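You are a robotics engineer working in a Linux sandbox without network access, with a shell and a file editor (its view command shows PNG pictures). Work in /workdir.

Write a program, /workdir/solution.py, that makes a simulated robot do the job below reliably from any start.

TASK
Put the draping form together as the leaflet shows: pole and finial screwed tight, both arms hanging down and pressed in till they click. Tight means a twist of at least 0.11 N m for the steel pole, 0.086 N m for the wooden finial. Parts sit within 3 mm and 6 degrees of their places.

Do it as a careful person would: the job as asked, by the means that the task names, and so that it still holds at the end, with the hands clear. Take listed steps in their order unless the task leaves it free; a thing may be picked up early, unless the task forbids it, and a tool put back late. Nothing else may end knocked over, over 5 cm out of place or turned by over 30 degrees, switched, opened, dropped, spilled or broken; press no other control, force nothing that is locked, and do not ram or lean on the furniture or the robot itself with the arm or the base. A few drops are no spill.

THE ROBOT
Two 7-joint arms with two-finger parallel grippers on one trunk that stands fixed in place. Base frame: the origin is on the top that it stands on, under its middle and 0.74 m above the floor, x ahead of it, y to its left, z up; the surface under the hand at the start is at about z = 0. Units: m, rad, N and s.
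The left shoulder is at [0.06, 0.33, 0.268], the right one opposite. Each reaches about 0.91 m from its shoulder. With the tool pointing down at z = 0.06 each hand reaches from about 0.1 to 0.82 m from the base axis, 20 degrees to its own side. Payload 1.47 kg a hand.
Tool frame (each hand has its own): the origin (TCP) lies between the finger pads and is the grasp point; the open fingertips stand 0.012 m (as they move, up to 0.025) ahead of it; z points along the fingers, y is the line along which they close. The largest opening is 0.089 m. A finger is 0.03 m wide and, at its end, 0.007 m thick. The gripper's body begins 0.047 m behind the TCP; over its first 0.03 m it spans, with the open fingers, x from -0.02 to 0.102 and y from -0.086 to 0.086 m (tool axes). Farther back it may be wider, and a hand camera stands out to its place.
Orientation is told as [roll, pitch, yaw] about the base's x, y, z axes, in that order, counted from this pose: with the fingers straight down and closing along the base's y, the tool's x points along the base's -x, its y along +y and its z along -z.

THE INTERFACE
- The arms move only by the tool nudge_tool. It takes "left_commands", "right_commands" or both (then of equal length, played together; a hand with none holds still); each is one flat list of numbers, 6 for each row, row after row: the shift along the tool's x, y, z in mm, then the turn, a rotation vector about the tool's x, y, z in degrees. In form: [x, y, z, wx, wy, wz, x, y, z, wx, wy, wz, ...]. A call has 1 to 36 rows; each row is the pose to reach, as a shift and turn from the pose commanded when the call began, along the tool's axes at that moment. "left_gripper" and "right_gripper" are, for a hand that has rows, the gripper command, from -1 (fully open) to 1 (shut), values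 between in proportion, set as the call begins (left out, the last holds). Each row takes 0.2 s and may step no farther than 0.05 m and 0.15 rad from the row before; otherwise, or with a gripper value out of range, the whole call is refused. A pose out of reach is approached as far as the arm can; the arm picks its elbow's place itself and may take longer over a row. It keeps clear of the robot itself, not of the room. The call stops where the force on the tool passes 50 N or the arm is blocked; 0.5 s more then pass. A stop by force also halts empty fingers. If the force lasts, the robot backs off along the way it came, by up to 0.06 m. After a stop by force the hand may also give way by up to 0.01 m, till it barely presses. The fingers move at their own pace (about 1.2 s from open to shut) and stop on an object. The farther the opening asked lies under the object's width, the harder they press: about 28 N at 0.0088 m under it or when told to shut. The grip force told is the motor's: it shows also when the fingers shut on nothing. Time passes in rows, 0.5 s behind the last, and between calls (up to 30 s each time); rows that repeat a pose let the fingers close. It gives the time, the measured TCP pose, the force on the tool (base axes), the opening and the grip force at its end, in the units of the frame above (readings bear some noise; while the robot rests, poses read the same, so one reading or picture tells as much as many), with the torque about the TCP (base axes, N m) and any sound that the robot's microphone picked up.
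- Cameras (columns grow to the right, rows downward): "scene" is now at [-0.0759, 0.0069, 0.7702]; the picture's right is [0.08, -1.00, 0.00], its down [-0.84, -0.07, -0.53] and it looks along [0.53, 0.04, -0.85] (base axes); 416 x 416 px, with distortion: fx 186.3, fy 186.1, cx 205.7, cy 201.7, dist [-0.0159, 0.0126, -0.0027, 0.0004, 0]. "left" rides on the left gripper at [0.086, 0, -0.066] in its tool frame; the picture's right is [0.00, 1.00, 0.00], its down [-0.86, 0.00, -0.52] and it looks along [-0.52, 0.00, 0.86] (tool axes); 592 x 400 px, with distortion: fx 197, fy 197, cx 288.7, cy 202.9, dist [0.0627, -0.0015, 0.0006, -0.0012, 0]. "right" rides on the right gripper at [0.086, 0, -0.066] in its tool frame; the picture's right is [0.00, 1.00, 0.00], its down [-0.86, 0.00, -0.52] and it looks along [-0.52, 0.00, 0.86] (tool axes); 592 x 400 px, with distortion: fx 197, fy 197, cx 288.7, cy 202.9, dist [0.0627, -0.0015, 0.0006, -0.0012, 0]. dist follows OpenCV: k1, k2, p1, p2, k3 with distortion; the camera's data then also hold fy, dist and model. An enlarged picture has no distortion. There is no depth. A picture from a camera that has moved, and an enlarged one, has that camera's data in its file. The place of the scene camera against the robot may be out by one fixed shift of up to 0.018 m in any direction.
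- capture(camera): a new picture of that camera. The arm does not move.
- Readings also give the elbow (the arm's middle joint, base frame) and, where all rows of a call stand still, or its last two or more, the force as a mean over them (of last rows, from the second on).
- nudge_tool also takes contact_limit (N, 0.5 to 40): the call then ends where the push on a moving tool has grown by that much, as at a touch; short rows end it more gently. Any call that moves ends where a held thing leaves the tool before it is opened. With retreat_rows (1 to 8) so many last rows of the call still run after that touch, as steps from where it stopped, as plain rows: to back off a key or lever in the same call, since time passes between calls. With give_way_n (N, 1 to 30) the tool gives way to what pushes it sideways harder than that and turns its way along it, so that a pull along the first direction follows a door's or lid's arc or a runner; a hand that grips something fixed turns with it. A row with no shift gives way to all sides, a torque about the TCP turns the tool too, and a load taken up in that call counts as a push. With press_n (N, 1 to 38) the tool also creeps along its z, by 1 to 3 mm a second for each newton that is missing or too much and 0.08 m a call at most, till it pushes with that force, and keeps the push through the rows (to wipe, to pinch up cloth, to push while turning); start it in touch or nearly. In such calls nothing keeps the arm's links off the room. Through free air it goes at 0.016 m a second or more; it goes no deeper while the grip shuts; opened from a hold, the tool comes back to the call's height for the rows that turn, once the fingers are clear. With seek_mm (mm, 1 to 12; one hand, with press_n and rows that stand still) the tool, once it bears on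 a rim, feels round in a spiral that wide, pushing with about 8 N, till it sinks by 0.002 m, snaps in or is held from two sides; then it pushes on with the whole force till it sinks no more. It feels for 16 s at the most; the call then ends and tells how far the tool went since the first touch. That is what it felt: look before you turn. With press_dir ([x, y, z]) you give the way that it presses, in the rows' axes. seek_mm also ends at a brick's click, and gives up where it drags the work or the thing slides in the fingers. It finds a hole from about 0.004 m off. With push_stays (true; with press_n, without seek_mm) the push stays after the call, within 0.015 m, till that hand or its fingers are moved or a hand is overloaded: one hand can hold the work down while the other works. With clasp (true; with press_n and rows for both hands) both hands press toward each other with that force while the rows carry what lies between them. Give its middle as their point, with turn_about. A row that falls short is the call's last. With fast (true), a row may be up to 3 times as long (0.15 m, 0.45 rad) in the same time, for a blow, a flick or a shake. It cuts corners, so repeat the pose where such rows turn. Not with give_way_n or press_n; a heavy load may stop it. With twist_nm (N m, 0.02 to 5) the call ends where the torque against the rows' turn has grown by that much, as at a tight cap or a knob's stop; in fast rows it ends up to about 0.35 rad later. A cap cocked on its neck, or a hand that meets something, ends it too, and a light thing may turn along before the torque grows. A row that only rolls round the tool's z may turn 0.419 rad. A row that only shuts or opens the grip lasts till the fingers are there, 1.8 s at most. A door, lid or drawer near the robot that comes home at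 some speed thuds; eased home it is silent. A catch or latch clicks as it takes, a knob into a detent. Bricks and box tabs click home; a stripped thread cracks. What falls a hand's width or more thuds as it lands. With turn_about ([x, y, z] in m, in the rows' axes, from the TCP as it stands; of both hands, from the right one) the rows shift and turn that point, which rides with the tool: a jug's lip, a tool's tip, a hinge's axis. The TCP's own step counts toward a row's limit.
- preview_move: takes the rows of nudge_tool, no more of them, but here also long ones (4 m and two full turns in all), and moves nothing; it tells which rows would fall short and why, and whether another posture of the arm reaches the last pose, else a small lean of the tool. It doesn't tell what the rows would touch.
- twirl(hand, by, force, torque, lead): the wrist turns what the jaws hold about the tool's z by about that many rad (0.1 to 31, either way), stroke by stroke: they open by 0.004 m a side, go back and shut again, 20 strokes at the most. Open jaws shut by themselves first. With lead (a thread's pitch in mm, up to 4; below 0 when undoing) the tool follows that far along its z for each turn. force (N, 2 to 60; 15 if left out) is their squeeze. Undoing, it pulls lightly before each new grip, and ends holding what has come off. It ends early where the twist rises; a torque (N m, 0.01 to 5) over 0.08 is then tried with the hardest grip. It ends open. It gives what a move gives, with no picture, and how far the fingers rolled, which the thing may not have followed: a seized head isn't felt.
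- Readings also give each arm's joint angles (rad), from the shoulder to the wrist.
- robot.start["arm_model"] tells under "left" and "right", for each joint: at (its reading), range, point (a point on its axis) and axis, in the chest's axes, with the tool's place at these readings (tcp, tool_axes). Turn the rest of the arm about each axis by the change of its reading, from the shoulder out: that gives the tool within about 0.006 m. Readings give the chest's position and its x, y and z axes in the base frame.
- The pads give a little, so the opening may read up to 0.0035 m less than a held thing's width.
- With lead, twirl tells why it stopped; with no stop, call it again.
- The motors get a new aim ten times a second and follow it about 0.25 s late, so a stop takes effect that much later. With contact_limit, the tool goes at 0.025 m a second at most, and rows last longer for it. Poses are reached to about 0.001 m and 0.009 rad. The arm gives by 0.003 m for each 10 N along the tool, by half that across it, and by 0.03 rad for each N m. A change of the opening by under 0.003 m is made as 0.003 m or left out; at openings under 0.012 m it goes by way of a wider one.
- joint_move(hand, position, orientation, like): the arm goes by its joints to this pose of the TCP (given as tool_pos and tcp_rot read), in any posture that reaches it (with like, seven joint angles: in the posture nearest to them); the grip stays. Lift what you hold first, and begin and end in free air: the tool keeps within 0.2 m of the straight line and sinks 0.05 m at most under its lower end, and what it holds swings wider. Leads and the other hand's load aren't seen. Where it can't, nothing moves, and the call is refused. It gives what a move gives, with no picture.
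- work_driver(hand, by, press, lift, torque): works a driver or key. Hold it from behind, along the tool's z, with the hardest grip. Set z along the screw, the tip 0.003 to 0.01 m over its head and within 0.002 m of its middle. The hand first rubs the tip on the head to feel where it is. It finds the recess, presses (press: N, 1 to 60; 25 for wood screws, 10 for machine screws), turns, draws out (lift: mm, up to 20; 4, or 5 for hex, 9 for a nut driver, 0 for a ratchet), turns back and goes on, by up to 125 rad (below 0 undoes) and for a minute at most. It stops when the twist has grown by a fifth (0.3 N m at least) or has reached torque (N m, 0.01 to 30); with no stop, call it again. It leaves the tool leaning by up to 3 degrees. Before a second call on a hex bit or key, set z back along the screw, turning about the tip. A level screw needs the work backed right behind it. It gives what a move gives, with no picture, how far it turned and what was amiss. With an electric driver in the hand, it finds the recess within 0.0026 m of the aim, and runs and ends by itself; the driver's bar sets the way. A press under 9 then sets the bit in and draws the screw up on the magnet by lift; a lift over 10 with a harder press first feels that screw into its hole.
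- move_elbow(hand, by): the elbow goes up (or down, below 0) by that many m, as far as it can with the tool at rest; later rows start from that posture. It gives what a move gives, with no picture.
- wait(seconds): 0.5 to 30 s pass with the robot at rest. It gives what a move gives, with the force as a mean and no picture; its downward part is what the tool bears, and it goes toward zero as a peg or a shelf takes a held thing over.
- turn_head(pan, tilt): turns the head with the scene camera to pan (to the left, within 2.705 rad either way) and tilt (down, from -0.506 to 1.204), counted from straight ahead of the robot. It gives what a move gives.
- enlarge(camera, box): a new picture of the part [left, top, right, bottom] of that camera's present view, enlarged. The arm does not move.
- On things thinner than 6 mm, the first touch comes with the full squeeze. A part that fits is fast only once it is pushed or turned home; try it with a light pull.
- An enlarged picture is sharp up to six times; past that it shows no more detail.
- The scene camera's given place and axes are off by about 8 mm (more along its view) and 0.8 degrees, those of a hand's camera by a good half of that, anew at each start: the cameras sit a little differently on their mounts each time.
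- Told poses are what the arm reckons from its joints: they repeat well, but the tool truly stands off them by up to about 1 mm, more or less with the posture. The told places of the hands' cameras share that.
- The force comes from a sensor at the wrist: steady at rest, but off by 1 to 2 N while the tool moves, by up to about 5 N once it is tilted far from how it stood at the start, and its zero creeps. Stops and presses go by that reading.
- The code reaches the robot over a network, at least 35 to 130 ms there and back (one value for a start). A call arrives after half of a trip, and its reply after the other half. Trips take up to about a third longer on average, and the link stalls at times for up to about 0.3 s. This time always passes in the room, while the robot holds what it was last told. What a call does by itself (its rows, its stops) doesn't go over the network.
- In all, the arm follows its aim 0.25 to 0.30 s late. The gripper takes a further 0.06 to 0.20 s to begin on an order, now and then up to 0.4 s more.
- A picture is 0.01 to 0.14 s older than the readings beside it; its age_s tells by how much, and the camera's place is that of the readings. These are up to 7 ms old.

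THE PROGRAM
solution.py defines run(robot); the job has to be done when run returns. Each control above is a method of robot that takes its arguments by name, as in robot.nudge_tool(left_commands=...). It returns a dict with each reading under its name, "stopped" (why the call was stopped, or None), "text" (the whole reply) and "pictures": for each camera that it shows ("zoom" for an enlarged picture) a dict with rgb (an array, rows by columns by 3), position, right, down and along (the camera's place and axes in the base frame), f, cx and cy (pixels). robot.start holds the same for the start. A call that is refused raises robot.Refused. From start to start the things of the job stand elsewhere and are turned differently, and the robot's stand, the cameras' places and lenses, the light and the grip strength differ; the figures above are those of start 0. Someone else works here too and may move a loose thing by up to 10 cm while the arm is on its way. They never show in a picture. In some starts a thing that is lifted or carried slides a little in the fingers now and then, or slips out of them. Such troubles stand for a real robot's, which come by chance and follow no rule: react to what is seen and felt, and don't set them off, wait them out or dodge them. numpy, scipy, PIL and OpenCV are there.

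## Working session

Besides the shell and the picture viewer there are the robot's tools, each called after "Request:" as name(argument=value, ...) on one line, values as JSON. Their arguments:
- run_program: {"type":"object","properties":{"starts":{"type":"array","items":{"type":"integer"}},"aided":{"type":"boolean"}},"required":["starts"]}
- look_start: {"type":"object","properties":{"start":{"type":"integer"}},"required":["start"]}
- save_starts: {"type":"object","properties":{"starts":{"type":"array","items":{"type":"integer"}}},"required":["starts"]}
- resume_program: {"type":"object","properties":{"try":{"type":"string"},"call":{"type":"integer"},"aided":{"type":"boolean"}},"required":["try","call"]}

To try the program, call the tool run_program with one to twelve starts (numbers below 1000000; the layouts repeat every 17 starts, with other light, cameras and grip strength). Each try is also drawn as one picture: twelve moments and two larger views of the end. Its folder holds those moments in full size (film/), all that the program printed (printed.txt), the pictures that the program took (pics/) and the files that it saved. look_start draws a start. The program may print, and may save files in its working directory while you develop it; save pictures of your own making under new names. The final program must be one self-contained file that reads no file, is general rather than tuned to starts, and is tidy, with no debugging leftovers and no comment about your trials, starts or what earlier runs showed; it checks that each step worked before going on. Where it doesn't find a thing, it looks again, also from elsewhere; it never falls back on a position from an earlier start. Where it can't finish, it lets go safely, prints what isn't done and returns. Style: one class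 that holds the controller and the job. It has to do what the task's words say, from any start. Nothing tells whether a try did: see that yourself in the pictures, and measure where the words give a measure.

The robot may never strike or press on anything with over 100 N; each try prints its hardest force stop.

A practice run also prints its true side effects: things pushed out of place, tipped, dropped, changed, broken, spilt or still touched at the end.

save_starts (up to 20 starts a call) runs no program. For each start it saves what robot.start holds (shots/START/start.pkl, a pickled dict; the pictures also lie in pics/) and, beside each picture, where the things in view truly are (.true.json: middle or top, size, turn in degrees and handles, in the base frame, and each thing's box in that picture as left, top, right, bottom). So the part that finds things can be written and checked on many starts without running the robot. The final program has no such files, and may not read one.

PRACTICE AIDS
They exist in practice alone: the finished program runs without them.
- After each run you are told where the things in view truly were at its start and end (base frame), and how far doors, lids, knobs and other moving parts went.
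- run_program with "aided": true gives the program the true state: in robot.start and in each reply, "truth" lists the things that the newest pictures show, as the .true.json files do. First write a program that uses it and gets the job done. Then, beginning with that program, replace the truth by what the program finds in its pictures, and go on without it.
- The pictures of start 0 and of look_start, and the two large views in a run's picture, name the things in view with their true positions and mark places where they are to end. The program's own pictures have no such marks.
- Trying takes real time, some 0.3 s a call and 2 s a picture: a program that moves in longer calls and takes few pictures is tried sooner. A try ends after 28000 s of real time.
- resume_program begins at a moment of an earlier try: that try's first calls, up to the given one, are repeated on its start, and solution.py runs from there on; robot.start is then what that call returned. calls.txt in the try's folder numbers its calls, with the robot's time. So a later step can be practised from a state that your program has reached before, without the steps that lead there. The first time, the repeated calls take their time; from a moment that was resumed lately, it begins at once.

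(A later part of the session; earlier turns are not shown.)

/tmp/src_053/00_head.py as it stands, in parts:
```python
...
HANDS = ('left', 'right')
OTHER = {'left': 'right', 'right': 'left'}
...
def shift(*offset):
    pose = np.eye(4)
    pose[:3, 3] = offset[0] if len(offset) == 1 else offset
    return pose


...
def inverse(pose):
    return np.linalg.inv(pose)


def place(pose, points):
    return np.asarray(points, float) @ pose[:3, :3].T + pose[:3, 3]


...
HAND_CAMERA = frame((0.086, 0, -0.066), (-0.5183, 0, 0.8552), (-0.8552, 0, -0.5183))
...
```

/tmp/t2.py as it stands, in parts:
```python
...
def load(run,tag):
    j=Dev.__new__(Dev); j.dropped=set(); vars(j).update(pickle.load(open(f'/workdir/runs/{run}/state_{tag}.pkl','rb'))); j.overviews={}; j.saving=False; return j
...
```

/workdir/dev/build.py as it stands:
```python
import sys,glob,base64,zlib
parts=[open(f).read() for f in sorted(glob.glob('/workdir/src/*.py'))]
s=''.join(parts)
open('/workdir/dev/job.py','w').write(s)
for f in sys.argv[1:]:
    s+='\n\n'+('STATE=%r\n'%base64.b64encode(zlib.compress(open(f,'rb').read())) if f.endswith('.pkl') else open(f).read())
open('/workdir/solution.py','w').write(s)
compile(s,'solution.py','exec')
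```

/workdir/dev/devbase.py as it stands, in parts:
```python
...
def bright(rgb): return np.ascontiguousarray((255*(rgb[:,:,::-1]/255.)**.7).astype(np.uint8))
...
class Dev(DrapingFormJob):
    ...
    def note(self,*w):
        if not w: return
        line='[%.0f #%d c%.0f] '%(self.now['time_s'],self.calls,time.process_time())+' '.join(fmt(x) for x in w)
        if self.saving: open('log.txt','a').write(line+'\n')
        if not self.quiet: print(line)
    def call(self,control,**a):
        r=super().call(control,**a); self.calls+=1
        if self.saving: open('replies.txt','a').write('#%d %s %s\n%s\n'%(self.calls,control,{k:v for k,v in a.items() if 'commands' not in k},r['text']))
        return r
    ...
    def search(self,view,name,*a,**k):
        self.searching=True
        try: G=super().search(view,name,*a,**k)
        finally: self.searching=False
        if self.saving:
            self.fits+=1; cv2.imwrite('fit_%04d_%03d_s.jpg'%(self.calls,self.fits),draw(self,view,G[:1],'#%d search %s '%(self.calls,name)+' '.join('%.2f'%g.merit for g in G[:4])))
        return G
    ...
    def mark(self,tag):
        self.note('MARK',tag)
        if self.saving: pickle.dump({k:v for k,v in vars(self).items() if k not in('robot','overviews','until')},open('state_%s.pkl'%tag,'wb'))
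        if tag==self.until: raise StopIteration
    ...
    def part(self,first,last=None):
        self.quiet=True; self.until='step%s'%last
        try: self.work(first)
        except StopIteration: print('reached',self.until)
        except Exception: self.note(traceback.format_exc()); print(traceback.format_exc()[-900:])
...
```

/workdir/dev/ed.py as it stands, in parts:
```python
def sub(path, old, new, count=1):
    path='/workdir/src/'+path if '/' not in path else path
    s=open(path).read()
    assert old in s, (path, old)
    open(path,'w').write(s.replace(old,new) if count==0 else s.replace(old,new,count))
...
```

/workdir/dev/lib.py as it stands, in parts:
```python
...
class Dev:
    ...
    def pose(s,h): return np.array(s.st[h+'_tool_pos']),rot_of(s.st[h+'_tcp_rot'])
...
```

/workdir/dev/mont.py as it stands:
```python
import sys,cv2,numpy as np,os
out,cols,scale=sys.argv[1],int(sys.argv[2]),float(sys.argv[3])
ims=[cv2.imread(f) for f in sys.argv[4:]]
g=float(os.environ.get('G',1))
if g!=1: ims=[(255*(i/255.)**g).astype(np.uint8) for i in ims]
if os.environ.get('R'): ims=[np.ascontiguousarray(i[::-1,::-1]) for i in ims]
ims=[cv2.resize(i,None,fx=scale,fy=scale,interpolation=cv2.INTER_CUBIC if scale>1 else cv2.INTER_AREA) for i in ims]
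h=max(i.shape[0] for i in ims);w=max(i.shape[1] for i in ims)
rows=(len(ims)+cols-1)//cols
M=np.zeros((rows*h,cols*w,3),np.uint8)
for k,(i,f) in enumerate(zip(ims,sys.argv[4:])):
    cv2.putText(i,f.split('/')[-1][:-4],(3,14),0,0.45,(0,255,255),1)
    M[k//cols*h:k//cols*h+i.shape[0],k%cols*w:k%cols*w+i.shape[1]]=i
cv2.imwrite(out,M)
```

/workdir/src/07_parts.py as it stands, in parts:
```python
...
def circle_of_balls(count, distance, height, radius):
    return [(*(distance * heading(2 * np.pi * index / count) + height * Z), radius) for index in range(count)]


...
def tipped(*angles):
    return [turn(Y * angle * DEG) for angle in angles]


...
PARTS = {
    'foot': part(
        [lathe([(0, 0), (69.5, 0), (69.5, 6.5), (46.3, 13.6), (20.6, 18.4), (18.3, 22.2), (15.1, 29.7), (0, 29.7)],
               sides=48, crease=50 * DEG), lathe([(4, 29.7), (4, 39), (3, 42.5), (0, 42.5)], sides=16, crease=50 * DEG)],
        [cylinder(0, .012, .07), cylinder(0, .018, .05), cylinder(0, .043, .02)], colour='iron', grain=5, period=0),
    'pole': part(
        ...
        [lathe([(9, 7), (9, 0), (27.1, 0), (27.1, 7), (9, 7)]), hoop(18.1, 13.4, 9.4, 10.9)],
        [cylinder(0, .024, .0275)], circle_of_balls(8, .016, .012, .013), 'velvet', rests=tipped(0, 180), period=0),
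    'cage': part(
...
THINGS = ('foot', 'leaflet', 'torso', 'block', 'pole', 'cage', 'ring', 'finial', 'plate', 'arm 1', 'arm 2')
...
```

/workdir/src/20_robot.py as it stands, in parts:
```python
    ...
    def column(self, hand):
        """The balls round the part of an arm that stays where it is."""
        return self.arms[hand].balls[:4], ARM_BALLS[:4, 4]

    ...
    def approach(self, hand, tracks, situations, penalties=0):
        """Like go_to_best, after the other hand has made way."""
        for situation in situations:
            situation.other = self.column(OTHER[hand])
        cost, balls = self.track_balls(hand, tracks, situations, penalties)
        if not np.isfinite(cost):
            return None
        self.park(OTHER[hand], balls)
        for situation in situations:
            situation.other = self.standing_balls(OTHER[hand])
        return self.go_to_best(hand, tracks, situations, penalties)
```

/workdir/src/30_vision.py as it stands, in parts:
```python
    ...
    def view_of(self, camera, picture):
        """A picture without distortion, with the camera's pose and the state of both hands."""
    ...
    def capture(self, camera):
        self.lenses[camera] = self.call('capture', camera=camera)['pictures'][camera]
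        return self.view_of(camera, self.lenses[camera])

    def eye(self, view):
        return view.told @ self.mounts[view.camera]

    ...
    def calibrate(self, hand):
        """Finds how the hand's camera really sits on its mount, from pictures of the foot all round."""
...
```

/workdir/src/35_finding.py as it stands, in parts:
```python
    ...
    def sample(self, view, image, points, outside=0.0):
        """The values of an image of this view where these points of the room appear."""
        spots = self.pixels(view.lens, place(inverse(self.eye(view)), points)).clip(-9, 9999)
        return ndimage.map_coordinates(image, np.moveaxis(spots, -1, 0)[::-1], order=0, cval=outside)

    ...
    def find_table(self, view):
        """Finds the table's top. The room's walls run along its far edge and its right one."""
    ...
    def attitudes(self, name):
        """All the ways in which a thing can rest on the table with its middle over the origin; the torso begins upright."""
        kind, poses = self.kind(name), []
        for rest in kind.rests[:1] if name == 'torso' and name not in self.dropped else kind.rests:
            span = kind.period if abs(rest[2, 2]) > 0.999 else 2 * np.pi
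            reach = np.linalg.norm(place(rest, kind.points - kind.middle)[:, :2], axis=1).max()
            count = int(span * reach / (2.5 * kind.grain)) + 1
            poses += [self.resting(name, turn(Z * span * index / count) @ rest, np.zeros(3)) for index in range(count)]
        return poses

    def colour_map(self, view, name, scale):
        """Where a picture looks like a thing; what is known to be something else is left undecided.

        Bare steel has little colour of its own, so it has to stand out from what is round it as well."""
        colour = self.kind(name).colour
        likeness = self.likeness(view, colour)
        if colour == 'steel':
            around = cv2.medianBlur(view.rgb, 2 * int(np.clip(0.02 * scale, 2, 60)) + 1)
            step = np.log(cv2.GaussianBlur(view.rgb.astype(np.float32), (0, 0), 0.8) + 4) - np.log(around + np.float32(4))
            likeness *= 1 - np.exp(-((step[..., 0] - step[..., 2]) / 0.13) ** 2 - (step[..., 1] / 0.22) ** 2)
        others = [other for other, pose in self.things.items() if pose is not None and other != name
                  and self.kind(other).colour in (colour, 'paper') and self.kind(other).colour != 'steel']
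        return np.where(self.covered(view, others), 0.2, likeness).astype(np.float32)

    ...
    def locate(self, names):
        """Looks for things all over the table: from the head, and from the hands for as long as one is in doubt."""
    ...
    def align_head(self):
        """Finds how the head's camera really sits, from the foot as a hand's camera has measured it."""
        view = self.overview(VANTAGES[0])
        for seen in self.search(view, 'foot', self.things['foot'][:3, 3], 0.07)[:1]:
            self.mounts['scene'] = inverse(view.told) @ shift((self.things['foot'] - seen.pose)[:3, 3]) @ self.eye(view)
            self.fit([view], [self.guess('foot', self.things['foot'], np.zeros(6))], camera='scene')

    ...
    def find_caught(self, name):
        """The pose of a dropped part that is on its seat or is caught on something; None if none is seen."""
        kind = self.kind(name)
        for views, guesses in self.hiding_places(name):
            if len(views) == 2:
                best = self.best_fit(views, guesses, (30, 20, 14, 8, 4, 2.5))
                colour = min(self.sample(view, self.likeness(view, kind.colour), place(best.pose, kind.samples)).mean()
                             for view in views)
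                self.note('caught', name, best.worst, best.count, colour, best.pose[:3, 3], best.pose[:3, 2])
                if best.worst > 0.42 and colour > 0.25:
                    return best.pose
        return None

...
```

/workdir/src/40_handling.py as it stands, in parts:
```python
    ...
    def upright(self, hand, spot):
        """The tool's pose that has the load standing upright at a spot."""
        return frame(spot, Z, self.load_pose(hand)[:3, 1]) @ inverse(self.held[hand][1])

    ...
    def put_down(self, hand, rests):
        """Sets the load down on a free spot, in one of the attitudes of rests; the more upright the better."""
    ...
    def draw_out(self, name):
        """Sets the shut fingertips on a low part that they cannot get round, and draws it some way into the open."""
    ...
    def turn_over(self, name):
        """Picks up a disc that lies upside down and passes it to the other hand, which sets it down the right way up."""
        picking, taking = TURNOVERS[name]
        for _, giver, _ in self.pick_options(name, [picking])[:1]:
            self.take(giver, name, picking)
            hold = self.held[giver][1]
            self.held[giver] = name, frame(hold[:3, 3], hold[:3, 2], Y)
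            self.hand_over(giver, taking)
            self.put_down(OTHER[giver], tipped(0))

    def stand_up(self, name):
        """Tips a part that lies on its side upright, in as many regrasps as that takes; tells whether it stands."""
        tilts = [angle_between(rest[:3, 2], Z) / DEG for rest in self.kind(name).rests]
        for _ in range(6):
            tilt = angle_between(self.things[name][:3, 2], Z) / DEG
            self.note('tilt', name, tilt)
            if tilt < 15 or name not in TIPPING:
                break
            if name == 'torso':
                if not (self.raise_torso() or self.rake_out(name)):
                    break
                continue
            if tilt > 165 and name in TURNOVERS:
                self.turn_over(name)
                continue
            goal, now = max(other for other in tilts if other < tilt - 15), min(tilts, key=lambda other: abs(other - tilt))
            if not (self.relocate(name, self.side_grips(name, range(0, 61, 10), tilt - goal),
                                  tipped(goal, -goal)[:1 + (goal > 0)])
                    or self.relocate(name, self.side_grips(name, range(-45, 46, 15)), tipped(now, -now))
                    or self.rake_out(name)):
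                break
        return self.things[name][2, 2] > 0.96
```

View /tmp/a.png

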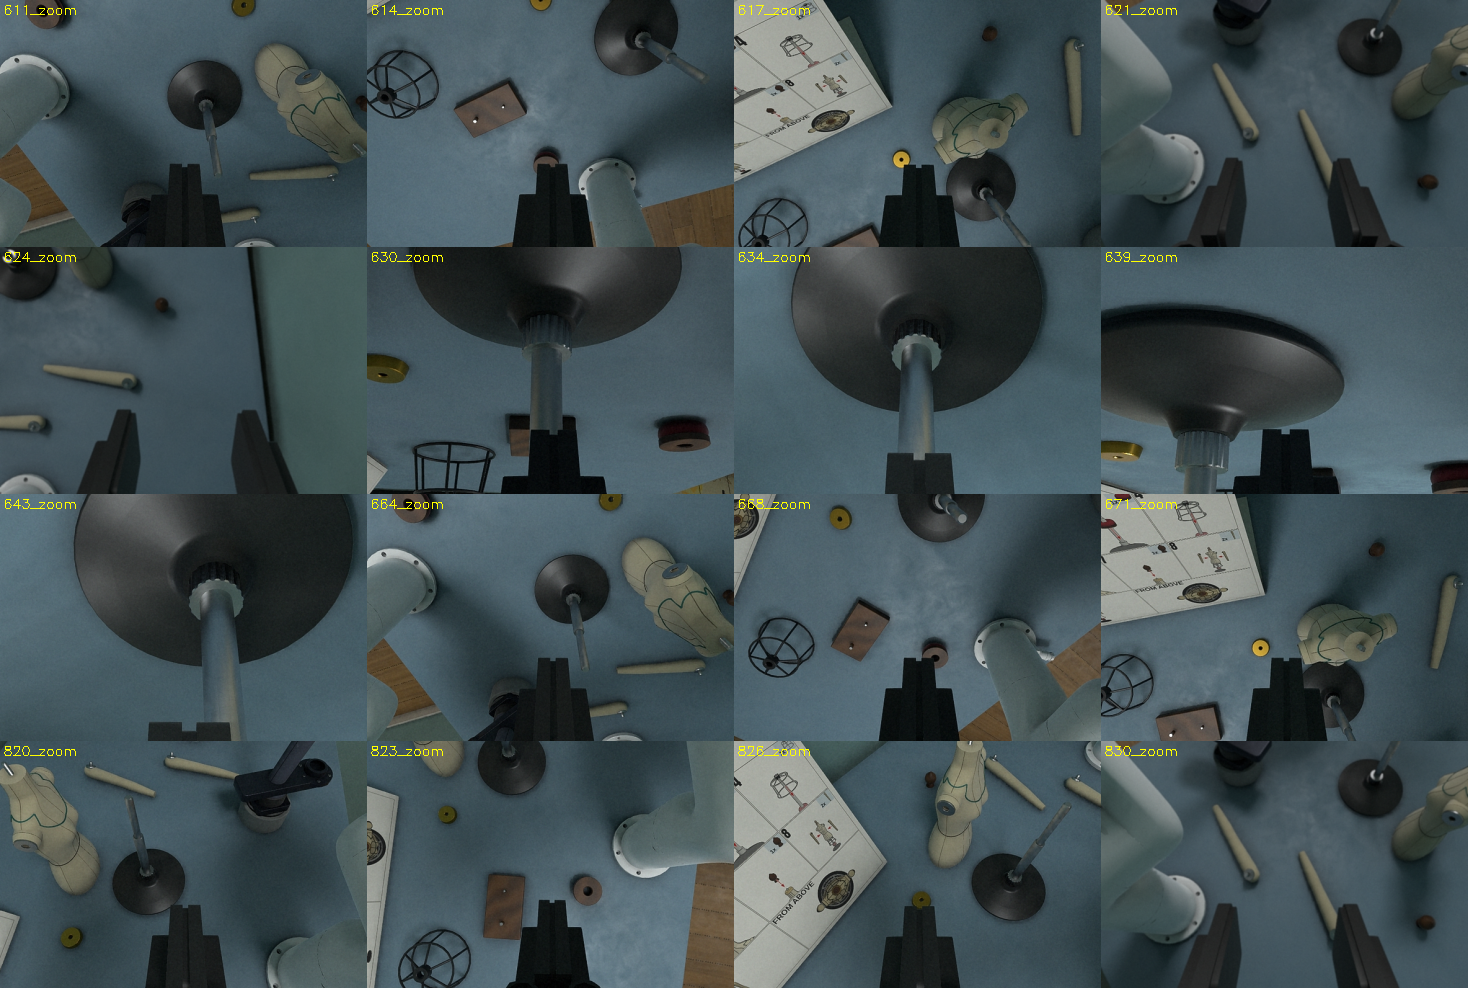

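```bash
cd /workdir; cat src/60_job.py; sed -n 258,276p src/20_robot.py
```

```text
    # ---- The stack ----

    def grips(self, name):
        return self.arm_grips(name) if name.startswith('arm') else GRIPS[name]

    def awkward(self, name):
        """Whether a part could hardly be taken as it lies, once all before it are put together."""
        if name == 'finial' and self.things[name][2, 2] < 0.96:
            return True
        later = {**dict.fromkeys(ORDER[:ORDER.index(name)]), 'outline': self.things['foot']}
        return not any(cost < 5 for cost, _, _ in self.pick_options(name, self.grips(name), things=later)[:1])

    def make_room(self):
        """While the form is still low, stands the finial up and moves the parts that would later be out of reach."""
        for name in ('finial', 'plate', 'arm 1', 'arm 2'):
            if self.holder(name):
                self.put_down(self.holder(name), self.any_rest(name))
            if self.things[name] is not None and self.awkward(name):
                self.inspect(name)
                if name == 'finial':
                    self.stand_up(name)
                if (name.startswith('arm') or self.things[name][2, 2] > 0.96) and self.awkward(name):
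                    self.bring_near(name)

    def bring_near(self, name):
        grips = self.grips(name) + (self.arm_grips(name, (-.045, -.03, -.015, -.135)) if name.startswith('arm') else [])
        if not self.relocate(name, grips, [shift(-self.things[name][:3, 3]) @ self.things[name]]):
            self.draw_out(name)

    def any_rest(self, name):
        """All attitudes in which a load may be set down."""
        rests = list(self.kind(name).rests)
        if name.startswith('arm'):
            return [turn(X * angle) @ rests[0] for angle in AROUND[::2]]
        return rests + [inverse(rest) for rest in rests[1:]] if name in TIPPING and name != 'torso' else rests[:1]

    def on_seat(self, name):
        """Whether a part of the stack sits in its place, or on its thread, although it is not counted so yet."""
        error = inverse(self.seat(name)) @ self.things[name]
        return (np.linalg.norm(error[:2, 3]) < 0.006 and error[2, 2] > 0.98
                and -0.004 < error[2, 3] < (SEATS[name][2] if name in THREADS else 0.004))

    def fetch(self, name):
        """Takes a part of the stack, unless a hand has it already, and carries it over its seat; gives the hand.

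        A part that is found on its thread is only taken hold of. For another one found in its place there is no hand."""
        hand = self.holder(name)
        if hand is not None and self.load_pose(hand)[2, 2] < 0.9:
            self.put_down(hand, self.any_rest(name))
            hand = None
        if hand is None:
            self.inspect(name)
            if self.on_seat(name) and name not in THREADS:
                return None
            if not self.stand_up(name):
                raise Setback(f'the {name} could not be stood up')
            choice = self.choose_grip(name, GRIPS[name], lambda hand, hold, **changes: self.seat_plan(
                hand, name, hold, AROUND[::2], **changes))
            if choice is None:
                self.bring_near(name)
                raise Setback(f'the {name} was out of reach')
            hand, grip = choice
            if self.on_seat(name):
                self.straddle(hand, name, grip)
                self.clasp(hand, name, self.things[name], grip.width)
                self.things[name] = None
                return hand
            self.take(hand, name, grip)
            self.mark(name + '_taken')
        if self.approach(hand, *self.seat_plan(hand, name, self.held[hand][1])) is None:
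            raise Setback(f'the {name} cannot be brought to its seat')
        self.rest(hand)
        self.look_at_load(hand)
        return hand

    def thread_on(self, hand, play):
        """Lines the load up with its seat and lowers it; it has to come within this play of the seat."""
        name = self.held[hand][0]
        entry = SEATS[name][2]
        for height in (self.gap(hand), entry + 0.008):
            self.hover(hand, height)
            tip = place(self.seat(name), entry * Z + self.mouth(hand))
            base = place(self.things['torso'], PARTS['torso'].points) if 'torso' in self.form else self.form_points()
            self.line_up(hand, [self.zoom(hand, base), self.zoom(hand, [tip, self.load_pose(hand)[:3, 3]], 0.03)])
        self.hover(hand, entry + 0.004)
        if name == 'ring':
            self.feel_down(hand, POLE_SHOULDER + 0.008, 0.002)
            self.line_up(hand, [self.zoom(hand, self.form_points())])
            self.hover(hand, POLE_SHOULDER + 0.004)
        self.feel_down(hand, -0.002, play + 0.002)

    def settle(self, name):
        """Counts a part as being on its seat."""
        self.things[name] = frame(self.seat(name)[:3, 3], self.seat(name)[:3, 2], self.things[name][:3, 1])
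        self.form.append(name)

    def stack(self, name):
        hand = self.fetch(name)
        if hand is not None:
            self.thread_on(hand, 0.006)
            self.let_go(hand, SEATS[name][2] + 0.03 if name in ('ring', 'cage') else 0.07)
        self.settle(name)

    def true_up(self, hand):
        """Catches the thread of a load that sits askew in the fingers, and takes it anew along its axis."""
        name, hold = self.held[hand]
        if angle_between(hold[:3, 2], -Z) < 2 * DEG and abs(hold[0, 3]) < 0.002:
            return
        axis = shift(self.load_pose(hand)[:3, 3])
        for _ in range(4):
            self.glide(hand, axis @ turn(-Z * 0.2) @ inverse(axis) @ self.aims[hand])
        pose = frame(self.load_pose(hand)[:3, 3], Z, self.tool(hand)[:3, 1])
        grasp = pose @ GRIPS[name][0].tools[0]
        self.set_opening(hand, GRIPS[name][0].width + PLAY)
        self.glide(hand, grasp, step=0.005, rest=1)
        self.steer(hand, (0, 0, 0), grasp[:3, 3])
        self.held[hand] = name, inverse(self.tool(hand)) @ pose
        self.note('trued up', angle_between(hold[:3, 2], -Z) / DEG, hold[:3, 3] / MM)

    def stroke(self, hand, pitch):
        """Turns what is between the fingers a quarter turn along its thread, backward if the pitch is below zero.

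        Longer strokes would swing the elbow about. Gives the way along the thread, and whether the twist rose."""
        arm, sense = self.arms[hand], np.sign(pitch)
        wound = sense * self.joints(hand)[6] * np.sign(arm.axes[6] @ arm.tool[:3, 2])
        if wound > 0.8:
            self.glide(hand, self.aims[hand] @ turn(-Z * sense * (wound - 0.4)))
        begun = self.aims[hand]
        reply = self.call('twirl', hand=hand, by=1.6 * sense, force=60, torque=0.07 if pitch > 0 else 0.4, lead=pitch)
        self.aims[hand] = self.tool(hand)
        self.note('twirl', reply['stopped'], reply['fingers rolled'], self.tool(hand)[:3, 3], self.joints(hand), self.opening(hand), self.force(hand))
        if self.opening(hand) < 0.005:
            raise Setback('there is nothing to turn between the fingers')
        advance = abs(reply['fingers rolled']) * pitch * MM / (2 * np.pi)
        self.glide(hand, shift(-advance * Z) @ begun)
        return advance, bool(reply['stopped'])

    def screw_down(self, hand, pitch):
        """Lets the load stand on its thread and turns it down till it is snug; where it jams early, it is turned back."""
        self.true_up(hand)
        name = self.held[hand][0]
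        least = min(0.8 * THREADS[name], self.gap(hand) - 0.0025)
        self.things[name], self.held[hand] = self.load_pose(hand), None
        self.dropped.add(name)
        way = jams = 0
        while way < THREADS[name] + 3 * pitch * MM and jams < 6:
            advance, snug = self.stroke(hand, pitch)
            way, jams = way + advance, jams + snug
            if snug and way >= least:
                return self.settle(name)
            if snug and jams % 2 == 0:
                way += sum(self.stroke(hand, -pitch)[0] for _ in range(3))
        raise Setback(f'the {name} did not take its thread')

    def screw_pole(self):
        if 'pole' not in self.form:
            hand = self.fetch('pole')
            if self.gap(hand) > SEATS['pole'][2]:
                self.thread_on(hand, 0.007)
            self.screw_down(hand, 1.25)
            self.set_opening(hand, 0.032)
            self.slide(hand, 0.07 * Z, rest=1)
            self.look_at_form(hand)

    def tighten_pole(self):
        """Takes the pole by its collar and swings the hand round it till the twist is well over what is asked."""
        axis = shift(self.things['pole'][:3, 3])
        swings = [axis @ turn(-Z * angle) @ inverse(axis) for angle in (0, 0.3, 0.6)]
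        grasps = np.concatenate([self.things['pole'] @ grip.tools for grip in GRIPS['collar']])
        away = [unit(grasp[:3, 2] * (-1, -1, 0)) * 0.05 + 0.04 * Z for grasp in grasps]
        tracks = [[shift(back) @ grasp, shift(back / 3) @ grasp] + [swing @ grasp for swing in swings]
                  + [swings[-1] @ shift(back) @ grasp] for grasp, back in zip(grasps, away)]

        def situations(hand, **changes):
            return [self.situation(hand, .047, **changes)] + [self.situation(hand, .047, touching=self.form, **changes)] * 5

        hand = min(HANDS, key=lambda hand: self.rate(hand, tracks, situations(hand, other=None))[1].min())
        self.set_opening(hand, 0.047)
        index = self.approach(hand, tracks, situations(hand))
        if index is None:
            raise Setback('the collar of the pole is out of reach')
        self.glide(hand, tracks[index][1], rest=1)
        before = self.things['foot']
        self.look_at_form(hand)
        axis = shift(self.things['pole'][:3, 3])
        grasp = self.things['foot'] @ inverse(before) @ grasps[index]
        self.glide(hand, grasp, step=0.005, rest=1, contact_limit=6)
        self.steer(hand, (0, 0, 0), grasp[:3, 3])
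        twists, unloaded = [0.0, 0.0], self.twist_about(hand, axis[:3, 3])
        self.set_opening(hand, 0)
        while len(twists) < 17 and min(twists[-2:]) < 0.15:
            self.glide(hand, axis @ turn(-Z * 0.04) @ inverse(axis) @ self.aims[hand], rest=1)
            twists.append(self.twist_about(hand, axis[:3, 3]) - unloaded)
        self.note('collar', index, np.array(twists), self.force(hand))
        self.set_opening(hand, 0.047)
        self.slide(hand, unit(self.tool(hand)[:3, 2] * (-1, -1, 0)) * 0.05 + 0.04 * Z)
        if sorted(twists)[-2] < 0.135:
            raise Setback('the pole did not get tight')

    def twist_about(self, hand, point):
        """The torque on the tool about an upright axis through a point."""
        return (self.now[hand + '_torque'] + np.cross(self.tool(hand)[:3, 3] - point, self.force(hand)))[2]

    def hold_plan(self, hand, grips, **changes):
        """Tracks that bring the fingers straight on to the torso, and their situations."""
        torso = changes.get('things', self.things)['torso']
        tools = np.concatenate([torso @ grip.tools for grip in grips])
        opening = (grips[0].width + PLAY) * (grips[0].width > 0)
        close = self.situation(hand, opening, None, self.form, **changes)
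        return (np.array([[tool @ shift(0, 0, -back) for back in (0.075, 0.035, 0)] for tool in tools]),
                [self.situation(hand, opening, None, **changes), close, close])

    @staticmethod
    def penalties(grips):
        return np.concatenate([np.full(len(grip.tools), grip.penalty) for grip in grips])

    def spun(self, angle):
        """Where the torso and all that it carries would be after a spin about the pole."""
        change = self.things['torso'] @ turn(Z * angle) @ inverse(self.things['torso'])
        return {name: change @ self.things[name] for name in self.form[self.form.index('torso'):]}

    def pole_tip(self):
        """The point of the torso that rests on the tip of the pole, about which it rocks and spins."""
        return place(self.things['torso'], SEATS['torso'][2] * Z)

    def upper_guess(self, spread, angle=0.0, offset=np.zeros(3)):
        """The torso and all that it carries, as one thing to be fitted."""
        upper = self.joint_guess(self.spun(angle), spread)
        upper.pose, upper.pivot = shift(offset) @ upper.pose, shift(self.pole_tip() + offset)
        return upper

    def move_upper(self, torso):
        change = torso @ inverse(self.things['torso'])
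        self.things.update({name: change @ pose for name, pose in self.spun(0).items()})

    def look_at_torso(self, hand):
        """Finds how the torso stands and how far it has spun on the pole."""
        view = self.zoom(hand, place(self.things['torso'], PARTS['torso'].points), 0.015)
        spread, reaches = (1.5, 1.5, .5, 1.2, 1.2, 6), (30, 20, 14, 8, 4, 2.5)
        upper = self.best_fit([view], [self.upper_guess(spread, angle * DEG)
                                       for angle in sorted(range(-84, 90, 12), key=abs)], reaches)
        if upper.score < 0.55:
            angles = 0, bearing((inverse(self.things['torso']) @ upper.pose)[:3, 0])
            upper = self.best_fit([view], [upper] + [self.upper_guess(spread, angle, 0.008 * heading(side))
                                                     for angle in angles for side in AROUND[::3]], reaches)
        self.note('upper', upper.score, upper.count, (upper.pose - self.things['torso'])[:3, 3] / MM, rotation_vector(upper.pose @ inverse(self.things['torso'])) / DEG)
        if upper.score < 0.35:
            raise Setback('the torso is not where it was')
        self.move_upper(upper.pose)

    def hold_torso(self, hand):
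        """Takes the torso by the neck, with the jaws closing along the line of the shoulders."""
        grips = GRIPS['neck']
        self.set_opening(hand, grips[0].width + PLAY)
        tracks, situations = self.hold_plan(hand, grips)
        index = self.go_to_best(hand, tracks, situations, self.penalties(grips))
        if index is None:
            raise Setback('the torso cannot be held')
        grasp = inverse(self.things['torso']) @ tracks[index][-1]
        self.glide(hand, tracks[index][0], rest=1)
        self.look_at_torso(hand)
        goal = self.things['torso'] @ grasp
        if angle_between(goal[:3, 1], tracks[index][-1][:3, 1]) > 15 * DEG:
            raise Setback('the torso has spun')
        self.glide(hand, goal @ shift(0, 0, -0.04))
        self.glide(hand, goal, step=0.005, rest=1, contact_limit=4)
        self.steer(hand, (0, 0, 0), goal[:3, 3])
        self.set_opening(hand, 0)
        self.note('holding', index, self.opening(hand), self.force(hand))

    def bar_shoulder(self, hand, drop):
        """Puts the shut fingers in the way of the torso's shoulder, so that it cannot spin on the pole
        when the other hand, having come down by the drop, turns the finial."""
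        self.set_opening(hand, 0)
        tracks, situations = self.hold_plan(hand, GRIPS['stop'], other=self.swept_balls(OTHER[hand], drop))
        index = self.go_to_best(hand, tracks, situations)
        if index is None:
            raise Setback('the torso cannot be kept from spinning')
        self.glide(hand, tracks[index][1])
        self.glide(hand, tracks[index][2], step=0.005, contact_limit=3)
        self.note('bar', index)

    def release_torso(self, hand):
        self.set_opening(hand, self.opening(hand) + PLAY)
        self.glide(hand, self.aims[hand] @ shift(0, 0, -0.075))

    def swept_balls(self, hand, drop):
        """The balls of an arm whose hand spins about its axis, this far below where it is."""
        balls = self.hand_balls(0.036)[0]
        balls = np.vstack([np.c_[place(shift(0, 0, drop) @ turn(Z * angle), balls[:, :3]), balls[:, 3]]
                           for angle in AROUND[::2]])
        return self.standing_balls(hand, balls=balls)

    def reach_finial(self, angle):
        """Puts the open fingers of a hand round the finial on the torso, with room to turn by an angle; gives the hand."""
        tools = self.things['finial'] @ GRIPS['finial'][0].tools
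        tracks = np.array([[shift(0, 0, .05) @ tool] + [tool @ turn(-Z * angle * share) for share in np.linspace(0, 1, 6)]
                           + [shift(0, 0, .05) @ tool @ turn(-Z * angle)] for tool in tools])

        def situations(hand, **changes):
            close = self.situation(hand, .049, None, self.form, **changes)
            return [self.situation(hand, .049, None, **changes)] + [close] * 7

        hand = min((hand for hand in HANDS if self.held[hand] is None),
                   key=lambda hand: self.rate(hand, tracks, situations(hand, other=None))[1].min())
        self.set_opening(hand, .049)
        index = self.approach(hand, tracks, situations(hand))
        if index is None:
            raise Setback('the finial is out of reach')
        before = self.things['finial']
        self.glide(hand, tracks[index][0], rest=1)
        self.look_at_torso(hand)
        grasp = shift((self.things['finial'] - before)[:3, 3]) @ tracks[index][1]
        self.glide(hand, grasp, step=0.005, rest=1, contact_limit=4)
        self.steer(hand, (0, 0, 0), grasp[:3, 3])
        return hand

    def leave_finial(self, hand):
        self.set_opening(hand, 0.049)
        self.slide(hand, 0.05 * Z, rest=1)
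        self.look_at_torso(hand)

    def screw_finial(self):
        if 'finial' in self.form:
            hand = self.reach_finial(-1.6)
            self.bar_shoulder(OTHER[hand], 0)
            any(self.stroke(hand, 1.0)[1] for _ in range(8))
        else:
            hand = self.fetch('finial')
            self.bar_shoulder(OTHER[hand], self.gap(hand))
            if self.gap(hand) > SEATS['finial'][2]:
                self.look_at_load(hand)
                self.thread_on(hand, 0.007)
            self.mark('finial_on')
            self.screw_down(hand, 1.0)
        twist = self.tighten_finial(hand)
        self.leave_finial(hand)
        self.back_off(OTHER[hand])
        if twist < 0.115:
            raise Setback('the finial did not get tight')

    def tighten_finial(self, hand):
        """Turns the snug finial on in small steps till the twist is well over what is asked; gives the twist."""
        twists, unloaded = [0.0, 0.0], self.rest(hand)[hand + '_torque'][2]
        self.set_opening(hand, 0)
        while len(twists) < 24 and min(twists[-2:]) < 0.135:
            self.glide(hand, self.aims[hand] @ turn(Z * 0.04), rest=1)
            twists.append(self.now[hand + '_torque'][2] - unloaded)
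        self.note('finial twists', np.array(twists))
        return sorted(twists)[-2]
        apart = (link[:, None] - link[inner] >= 3) & ((link[:, None] > 5) | (link[inner] <= 1) | (link[:, None] == 5))
        margin = 0.02 + (link[:, None] == 8) * np.array([.009, .009, 0, 0, 0, -.015])[link[inner]]
        own = self.gaps(centres, centres[:, inner]) - radii[:, None] - radii[inner] - margin
        tools = self.links(situation.hand, postures)[:, 8]
        return np.minimum.reduce([room, own[:, apart].min(axis=1), self.hand_room(situation, tools)])

    # ---- Planning ----

    def rate(self, hand, tracks, situations, tries=14):
        """Finds the best posture for each track, a row of tool poses with one situation for each.

        Gives the postures at the first pose and their costs, which are infinite where no posture can follow."""
        tracks = np.array(tracks)
        best, costs = np.zeros((max(len(tracks), 1), 7)), np.full(max(len(tracks), 1), np.inf)
        if not len(tracks):
            return best, costs
        rooms = np.min([self.hand_room(situation, tracks[:, index]) for index, situation in enumerate(situations)], 0)
        owner = np.flatnonzero(rooms > 0)
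        if not len(owner):
```

```bash
cd /workdir; cp -r src /tmp/src_054; cat > /tmp/e.py <<'EOF'
exec(open('/workdir/dev/ed.py').read())
sub('07_parts', "circle_of_balls(8, .016, .012, .013), 'velvet', rests=tipped(0, 180), period=0),",
 "circle_of_balls(8, .016, .012, .013), 'velvet', rests=tipped(0, 86.5, 180), period=0),")
sub('35_finding', '''        """All the ways in which a thing can rest on the table with its middle over the origin; the torso begins upright."""
        kind, poses = self.kind(name), []
        for rest in kind.rests[:1] if name == 'torso' and name not in self.dropped else kind.rests:''',
'''        """All the ways in which a thing can rest on the table with its middle over the origin.

        The torso and the pincushion stand upright unless they have had a fall."""
        kind, poses = self.kind(name), []
        for rest in kind.rests[:1] if name in ('torso', 'ring') and name not in self.dropped else kind.rests:''')
sub('35_finding', '''    def colour_map(self, view, name, scale):''', '''    def colours(self, name):
        """The colours that a thing may show; a fall can turn up the wooden base of the pincushion."""
        return [self.kind(name).colour] + ['wood'] * (name == 'ring' and name in self.dropped)

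    def tint(self, view, name):
        """How near each pixel comes to one of a thing's colours."""
        return np.max([self.likeness(view, colour) for colour in self.colours(name)], axis=0)

    def colour_map(self, view, name, scale):''')
sub('35_finding', '''        colour = self.kind(name).colour
        likeness = self.likeness(view, colour)
        if colour == 'steel':''', '''        likeness = self.tint(view, name)
        if self.kind(name).colour == 'steel':''')
sub('35_finding', "and self.kind(other).colour in (colour, 'paper') and self.kind(other).colour != 'steel']",
 "and self.kind(other).colour in (*self.colours(name), 'paper') and self.kind(other).colour != 'steel']")
sub('35_finding', '''                colour = min(self.sample(view, self.likeness(view, kind.colour), place(best.pose, kind.samples)).mean()
                             for view in views)''', '''                points = place(best.pose, kind.samples)
                colour = min(self.sample(view, self.tint(view, name), points).mean() for view in views)''')
sub('20_robot', '''        for situation in situations:
            situation.other = self.column(OTHER[hand])
        cost, balls''', '''        if not len(tracks):
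            return None
        for situation in situations:
            situation.other = self.column(OTHER[hand])
        cost, balls''')
sub('40_handling', '''        """Picks up a disc that lies upside down and passes it to the other hand, which sets it down the right way up."""
''', '''        """Picks up a disc that lies upside down and passes it to the other hand, which sets it down the right way up.

        Tells whether a hand could get at it."""
''')
sub('40_handling', '''            self.put_down(OTHER[giver], tipped(0))
''', '''            self.put_down(OTHER[giver], tipped(0))
            return True
        return False
''')
sub('40_handling', '''                self.turn_over(name)
                continue''', '''                if not (self.turn_over(name) or self.draw_out(name)):
                    break
                continue''')
EOF
cat dev/ed.py; python3 /tmp/e.py; cat src/70_arms.py | sed -n 1,140p; cat /tmp/t2.py | head -20; cat runs/054_start110/pics/823_zoom.json
```

```text
def sub(path, old, new, count=1):
    path='/workdir/src/'+path if '/' not in path else path
    s=open(path).read()
    assert old in s, (path, old)
    open(path,'w').write(s.replace(old,new) if count==0 else s.replace(old,new,count))
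def cut(path, start, end, new):
    path='/workdir/src/'+path if '/' not in path else path
    s=open(path).read()
    a=s.index(start); b=s.index(end,a) if end else len(s)
    open(path,'w').write(s[:a]+new+s[b:])

    # ---- The arms ----

    def arm_grips(self, name, places=(-.075, -.06, -.095, -.115)):
        """Ways to pick a lying arm up from above, at these places along it."""
        limb = self.things[name] @ LIMB
        return [grip(0, .027 + .055 * along, .008, tilt, .003 * bool(tilt), [0, np.pi],
                     abs(along + .075) * 30 + abs(tilt) / 20,
                     at=inverse(self.things[name]) @ shift(place(limb, (0, 0, along))) @ turn(Z * bearing(limb[:3, 2])))
                for along in places for tilt in (0, 20, -20)]

    def press_plan(self, hand, socket, hold, **changes):
        """The track that brings an arm, held at the pose hold in the tool frame, into a socket, and its situations."""
        seat = changes.get('things', self.things)['torso'] @ socket
        close = self.situation(hand, .048, ('arm', hold), self.form, **changes)
        return (np.array([[seat @ shift(0, 0, -back) @ inverse(hold) for back in (0.07, 0.03, 0)]]),
                [self.situation(hand, .048, ('arm', hold), **changes), close, close])

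    def plan_spin(self, presser, socket, holds, limit=np.inf):
        """The cost, the torso's spin and the index of the hold with which a hand can best press an arm in."""
        options, best = [], (limit, None, None)
        for angle in AROUND - np.pi:
            for index, (hold, penalty) in enumerate(holds):
                cost, balls = self.track_balls(presser, *self.press_plan(
                    presser, socket, hold, things=self.spun(angle), other=None), tries=8)
                options.append((cost + penalty + 0.7 * (abs(angle) > 0.01), angle, index, balls))
        for cost, angle, index, balls in sorted(options, key=lambda option: option[0])[:20]:
            if cost < best[0]:
                plan = self.hold_plan(OTHER[presser], GRIPS['neck'], things=self.spun(angle), other=balls)
                cost += (self.rate(OTHER[presser], *plan)[1] + self.penalties(GRIPS['neck'])).min()
                best = (cost, angle, index) if cost < best[0] else best
        self.note('  spin', presser, *best)
        return best

    def plan_pressing(self, name, socket):
        """Chooses the hand that fetches an arm and then steadies the torso, the grips, and the torso's spin."""
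        options, holds = self.pick_options(name, self.arm_grips(name)), [
            (inverse(grip.tools[0]), grip.penalty) for grip in GRIPS['shoulder']]
        best, choice = np.inf, None
        for giver in HANDS:
            for fetching, _, pick in [option for option in options if option[1] == giver][:1]:
                cost, angle, index = self.plan_spin(OTHER[giver], socket, holds, best - fetching)
                if angle is not None:
                    best, choice = fetching + cost, (giver, pick, GRIPS['shoulder'][index], angle)
        if choice is None:
            self.bring_near(name)
            raise Setback(f'no way was found to mount {name}')
        return choice

    def spin_torso(self, angle):
        """Turns the torso on its pole by the finial, holding it upright so that it does not drag the foot along."""
        if not angle or abs(angle) < 0.01:
            return
        hand = self.reach_finial(angle)
        self.set_opening(hand, 0)
        tip = shift(self.pole_tip())
        righting = tip @ turn(np.cross(self.things['torso'][:3, 2], Z)) @ inverse(tip)
        self.glide(hand, righting @ self.aims[hand], rest=1)
        self.move_upper(righting @ self.things['torso'])
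        self.note('righted', self.tool(hand)[:3, 3], self.things['foot'][:3, 3], self.force(hand))
        self.glide(hand, self.aims[hand] @ turn(-Z * angle), rest=3)
        self.note('spun', angle / DEG, self.force(hand), np.array(self.now[hand + '_torque']))
        self.things.update(self.spun(angle))
        self.leave_finial(hand)

    def meet(self, giver, grip):
        """Holds a load out and brings the other hand near to its grip on it; tells whether both hands got there."""
        taker, hold, opening = OTHER[giver], self.held[giver][1], self.opening(OTHER[giver])
        self.park(taker)
        inward = -0.8 * np.sign(self.arms[giver].points[0, 1])
        tools = np.array([frame(spot, self.random.normal((0, inward, -0.4), 0.5), self.random.normal(size=3))
                          for spot in self.random.uniform((.25, -.35, .12), (.65, .35, .45), (500, 3))])
        giving = np.stack([tools, tools @ shift(0, 0, -.07)], axis=1)
        backs = np.array([grip.tools[0] @ shift(0, 0, -back) for back in (.07, .03, 0)])
        taking = (tools @ hold)[:, None] @ backs
        postures, costs = self.rate(giver, giving, [self.situation(giver, other=None)] * 2, tries=8)
        chosen = np.flatnonzero(np.isfinite(costs))
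        costs[chosen] += self.rate(taker, taking[chosen], [self.situation(taker, opening, other=None)] * 3, tries=8)[1]
        by_shoulder = any(grip is other for other in GRIPS['shoulder'])
        beneath = self.distances(tools[:, :3, 3] * (1, 1, 0), self.scenery())[:, :-1].min(axis=1)
        costs += 4 * tools[:, 2, 3] + 10 * np.maximum(0.12 - beneath, 0)
        costs -= 1.5 * by_shoulder * (tools @ hold)[:, :3, 0] @ unit((0, inward, 1))
        self.note('  hand over', np.isfinite(costs).sum(), np.sort(costs)[:4])

        def situations(**changes):
            return [self.situation(taker, **changes)] + [self.situation(taker, touching=['hand'], **changes)] * 2

        for index in np.argsort(costs)[:min(20, np.isfinite(costs).sum())]:
            balls = self.standing_balls(giver, postures[index])
            if (np.isfinite(self.rate(taker, taking[[index]], situations(other=balls))[1][0])
                    and self.travel(giver, postures[index], tools[index])):
                self.rest(giver)
                self.look_at_load(giver)
                if by_shoulder:
                    self.look_at_peg(giver)
                return self.go_to_best(taker, (self.load_pose(giver) @ backs)[None], situations()) is not None
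        return False

    def look_at_peg(self, hand):
        """Measures how a held arm has rolled in the fingers, with the other hand's camera from beyond its shoulder."""
        name, hold = self.held[hand]
        limb = self.load_pose(hand) @ LIMB
        lookouts = self.lookouts(np.zeros(3), (.15, .21), np.array([85, 72, 60]) * DEG, AROUND)
        eyes = (lookouts @ HAND_CAMERA)[:, :3, 3]
        view = self.look_at(OTHER[hand], limb[:3, 3], 0.035, limb @ lookouts, [],
                            12 * np.linalg.norm(eyes, axis=1) + 15 * np.linalg.norm(eyes[:, :2] + 0.02 * X[:2], axis=1))
        if view is not None:
            seen = self.best_roll([view], self.best_fit([view], [
                self.guess(name, self.load_pose(hand), (2, 2, .3, 1, 1, 3), pivot=limb)], (30, 20, 14, 8, 4, 2.5)), 6)
            roll = bearing((inverse(limb) @ seen.pose @ LIMB)[:3, 0])
            self.held[hand] = name, hold @ LIMB @ turn(Z * roll) @ inverse(LIMB)
            self.note('peg', seen.score, seen.count, bearing((inverse(limb) @ seen.pose @ LIMB)[:3, 0]) / DEG, place(inverse(limb), self.eye(view)[:3, 3]))

    def hand_over(self, giver, grip):
        """Passes a load to the other hand, which takes it with this grip."""
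        taker, name, opening = OTHER[giver], self.held[giver][0], grip.width + 0.02
        self.set_opening(taker, opening)
        if not any(self.meet(giver, grip) for _ in range(3)):
            raise Setback(f'{name} cannot be handed over')
        grasp = self.load_pose(giver) @ grip.tools[0]
        self.glide(taker, grasp @ shift(0, 0, -.04), rest=1)
        seen = self.guess(name, self.load_pose(giver), (2, 2, 2, .5, .5, .5), pivot=self.load_pose(giver))
        self.fit([self.zoom(taker, place(self.load_pose(giver), self.kind(name).points))], [seen], (20, 14, 8, 4, 2.5))
        self.note('taker sees', seen.score, seen.count, (seen.pose - self.load_pose(giver))[:3, 3] / MM)
        grasp = seen.pose @ grip.tools[0]
        self.glide(taker, grasp, step=0.005, rest=1, contact_limit=4)
        self.steer(taker, (0, 0, 0), grasp[:3, 3])
        self.clasp(taker, name, seen.pose, grip.width, excess=0.001)
        self.held[giver] = None
        self.set_opening(giver, opening)
        self.glide(giver, self.aims[giver] @ shift(0, 0, -.07), rest=1)
        load = self.load_guess(taker)
        points = place(self.load_pose(taker), self.kind(name).points)
        self.fit([self.zoom(hand, points) for hand in HANDS], [load], (20, 14, 8, 4, 2.5))
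        self.note('handed', load.score, load.count, (load.pose - self.held[taker][1])[:3, 3] / MM, rotation_vector(inverse(self.held[taker][1]) @ load.pose) / DEG)
        self.held[taker] = name, load.pose

    def hand_back(self):
        """Passes an arm that is held by its shoulder to the other hand, which can lay it down with its peg up."""
        for hand, load in list(self.held.items()):
exec(open('/workdir/dev/tools.py').read())
def load(run,tag):
    j=Dev.__new__(Dev); j.dropped=set(); vars(j).update(pickle.load(open(f'/workdir/runs/{run}/state_{tag}.pkl','rb'))); j.overviews={}; j.saving=False; return j
if __name__=='__main__':
  for tag in ('step1','step5','step10'):
    j=load('029_start74',tag); n='arm 2'
    print(tag,j.awkward(n),[(round(c,1),h,round(g.penalty,1)) for c,h,g in j.pick_options(n,j.grips(n))][:8])
{"position": [0.2592, 0.3503, 0.4788], "right": [-0.966, 0.2584, -0.0002], "down": [0.2578, 0.9636, -0.071], "along": [-0.0182, -0.0686, -0.9975], "f": 387.8, "cx": 293.7, "cy": 197.5, "age_s": 0.105}Traceback (most recent call last):
  File "/tmp/e.py", line 2, in <module>
    sub('07_parts', "circle_of_balls(8, .016, .012, .013), 'velvet', rests=tipped(0, 180), period=0),",
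  File "<string>", line 3, in sub
FileNotFoundError: [Errno 2] No such file or directory: '/workdir/src/07_parts'
```

```bash
cd /workdir; sed -i -E "s/sub\('([0-9]{2}_[a-z]+)'/sub('\1.py'/" /tmp/e.py; python3 /tmp/e.py; cat > dev/x5.py <<'EOF'
def run(robot):
    j=Dev(robot); j.quiet=True; j.cap=8
    try:
        j.call('turn_head',pan=0,tilt=1.0)
        for h in HANDS: j.lenses[h]=j.call('capture',camera=h)['pictures'][h]
        v=j.capture('scene'); j.find_table(v)
        j.things=dict.fromkeys(THINGS)
        j.things['foot']=shift(.272,.096,0); j.things['pole']=shift(.272,.096,.03); j.form=['foot','pole']
        j.align_head()
        j.locate([n for n in THINGS if n not in ('foot','pole','ring')])
        for h in HANDS:
            j.calibrate(h); j.things['pole']=j.things['foot']@shift(0,0,.03)
        j.align_head(); j.overviews={}
        j.locate([n for n in THINGS if n not in ('foot','pole','ring')])
        j.dropped={'ring','pole'}; j.stage=3; j.mark('ready')
        j.part(4,5)
    except Exception: j.note(traceback.format_exc()); print(traceback.format_exc()[-900:])
EOF
python3 dev/build.py dev/devbase.py dev/x5.py; cat > /tmp/t9.py <<'EOF'
exec(open('/tmp/t2.py').read().split("if __name__")[0])
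import json
j=load('051_start109','step3'); j.quiet=True
j.things=dict.fromkeys(THINGS); j.things['foot']=shift(.272,.096,0); j.things['pole']=shift(.272,.096,.03); j.dropped={'ring'}
j.on_table=lambda s,m=0: np.ones(len(s),bool)
j.mounts={k:np.eye(4) for k in j.mounts}
for n in (823,668,614,664):
    p=json.load(open(f'/workdir/runs/054_start110/pics/{n}_zoom.json')); p['rgb']=cv2.imread(f'/workdir/runs/054_start110/pics/{n}_zoom.png')[:,:,::-1].copy()
    v=j.view_of('left',p); v.tools['left']=v.told@inverse(HAND_CAMERA); v.openings['left']=0; v.balls=[np.array([(0,0,-5.)]),np.array([.01])]
    j.things['block']=None
    t=time.time(); G=j.search(v,'ring'); print(n,round(time.time()-t,1),[(round(g.merit,2),round(g.score,2),place(g.pose,PARTS['ring'].middle).round(3).tolist(),round(g.pose[2,2],2)) for g in G[:4]])
    cv2.imwrite(f'/tmp/tint{n}.png',np.hstack([bright(v.rgb),np.dstack([j.tint(v,'ring')*255]*3).astype(np.uint8)]))
EOF
python3 /tmp/t9.py
```

```text
Traceback (most recent call last):
  File "/tmp/t9.py", line 1, in <module>
    exec(open('/tmp/t2.py').read().split("if __name__")[0])
  File "<string>", line 1, in <module>
  File "<string>", line 1, in <module>
  File "/tmp/re.py", line 4, in <module>
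    import cv2
AttributeError: module 're' has no attribute 'compile' (consider renaming '/tmp/re.py' since it has the same name as the standard library module named 're' and prevents importing that standard library module)
```

```bash
cd /workdir; mv /tmp/t9.py dev/t9.py; python3 - < dev/t9.py && python3 dev/mont.py /tmp/a.png 2 0.6 /tmp/tint823.png /tmp/tint668.png /tmp/tint614.png /tmp/tint664.png
```

```text
823 0.9 [(np.float64(0.44), np.float64(0.77), [-0.043, 0.409, 0.028], np.float64(0.06)), (np.float64(0.35), np.float64(0.61), [0.331, 0.337, 0.028], np.float64(0.06)), (np.float64(0.32), np.float64(0.58), [0.331, 0.334, 0.028], np.float64(0.06)), (np.float64(0.31), np.float64(0.52), [0.336, 0.347, 0.012], np.float64(1.0))]
668 1.0 [(np.float64(0.37), np.float64(0.64), [-0.089, 0.371, 0.028], np.float64(0.06)), (np.float64(0.31), np.float64(0.57), [0.36, 0.336, 0.028], np.float64(0.06)), (np.float64(0.28), np.float64(0.49), [0.362, 0.329, 0.028], np.float64(0.06)), (np.float64(0.26), np.float64(0.47), [0.366, 0.335, 0.028], np.float64(0.06))]
614 1.0 [(np.float64(0.28), np.float64(0.59), [-0.139, 0.339, 0.028], np.float64(0.06)), (np.float64(0.22), np.float64(0.57), [-0.137, 0.204, 0.028], np.float64(0.06)), (np.float64(0.21), np.float64(0.54), [-0.128, 0.217, 0.028], np.float64(0.06)), (np.float64(0.21), np.float64(0.51), [-0.112, 0.25, 0.028], np.float64(0.06))]
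664 1.0 [(np.float64(0.71), np.float64(0.8), [0.192, 0.385, 0.012], np.float64(1.0)), (np.float64(0.63), np.float64(0.97), [0.196, 0.383, 0.012], np.float64(-1.0)), (np.float64(0.36), np.float64(0.52), [-0.112, 0.265, 0.012], np.float64(1.0)), (np.float64(0.29), np.float64(0.56), [-0.093, 0.278, 0.028], np.float64(0.06))]
```

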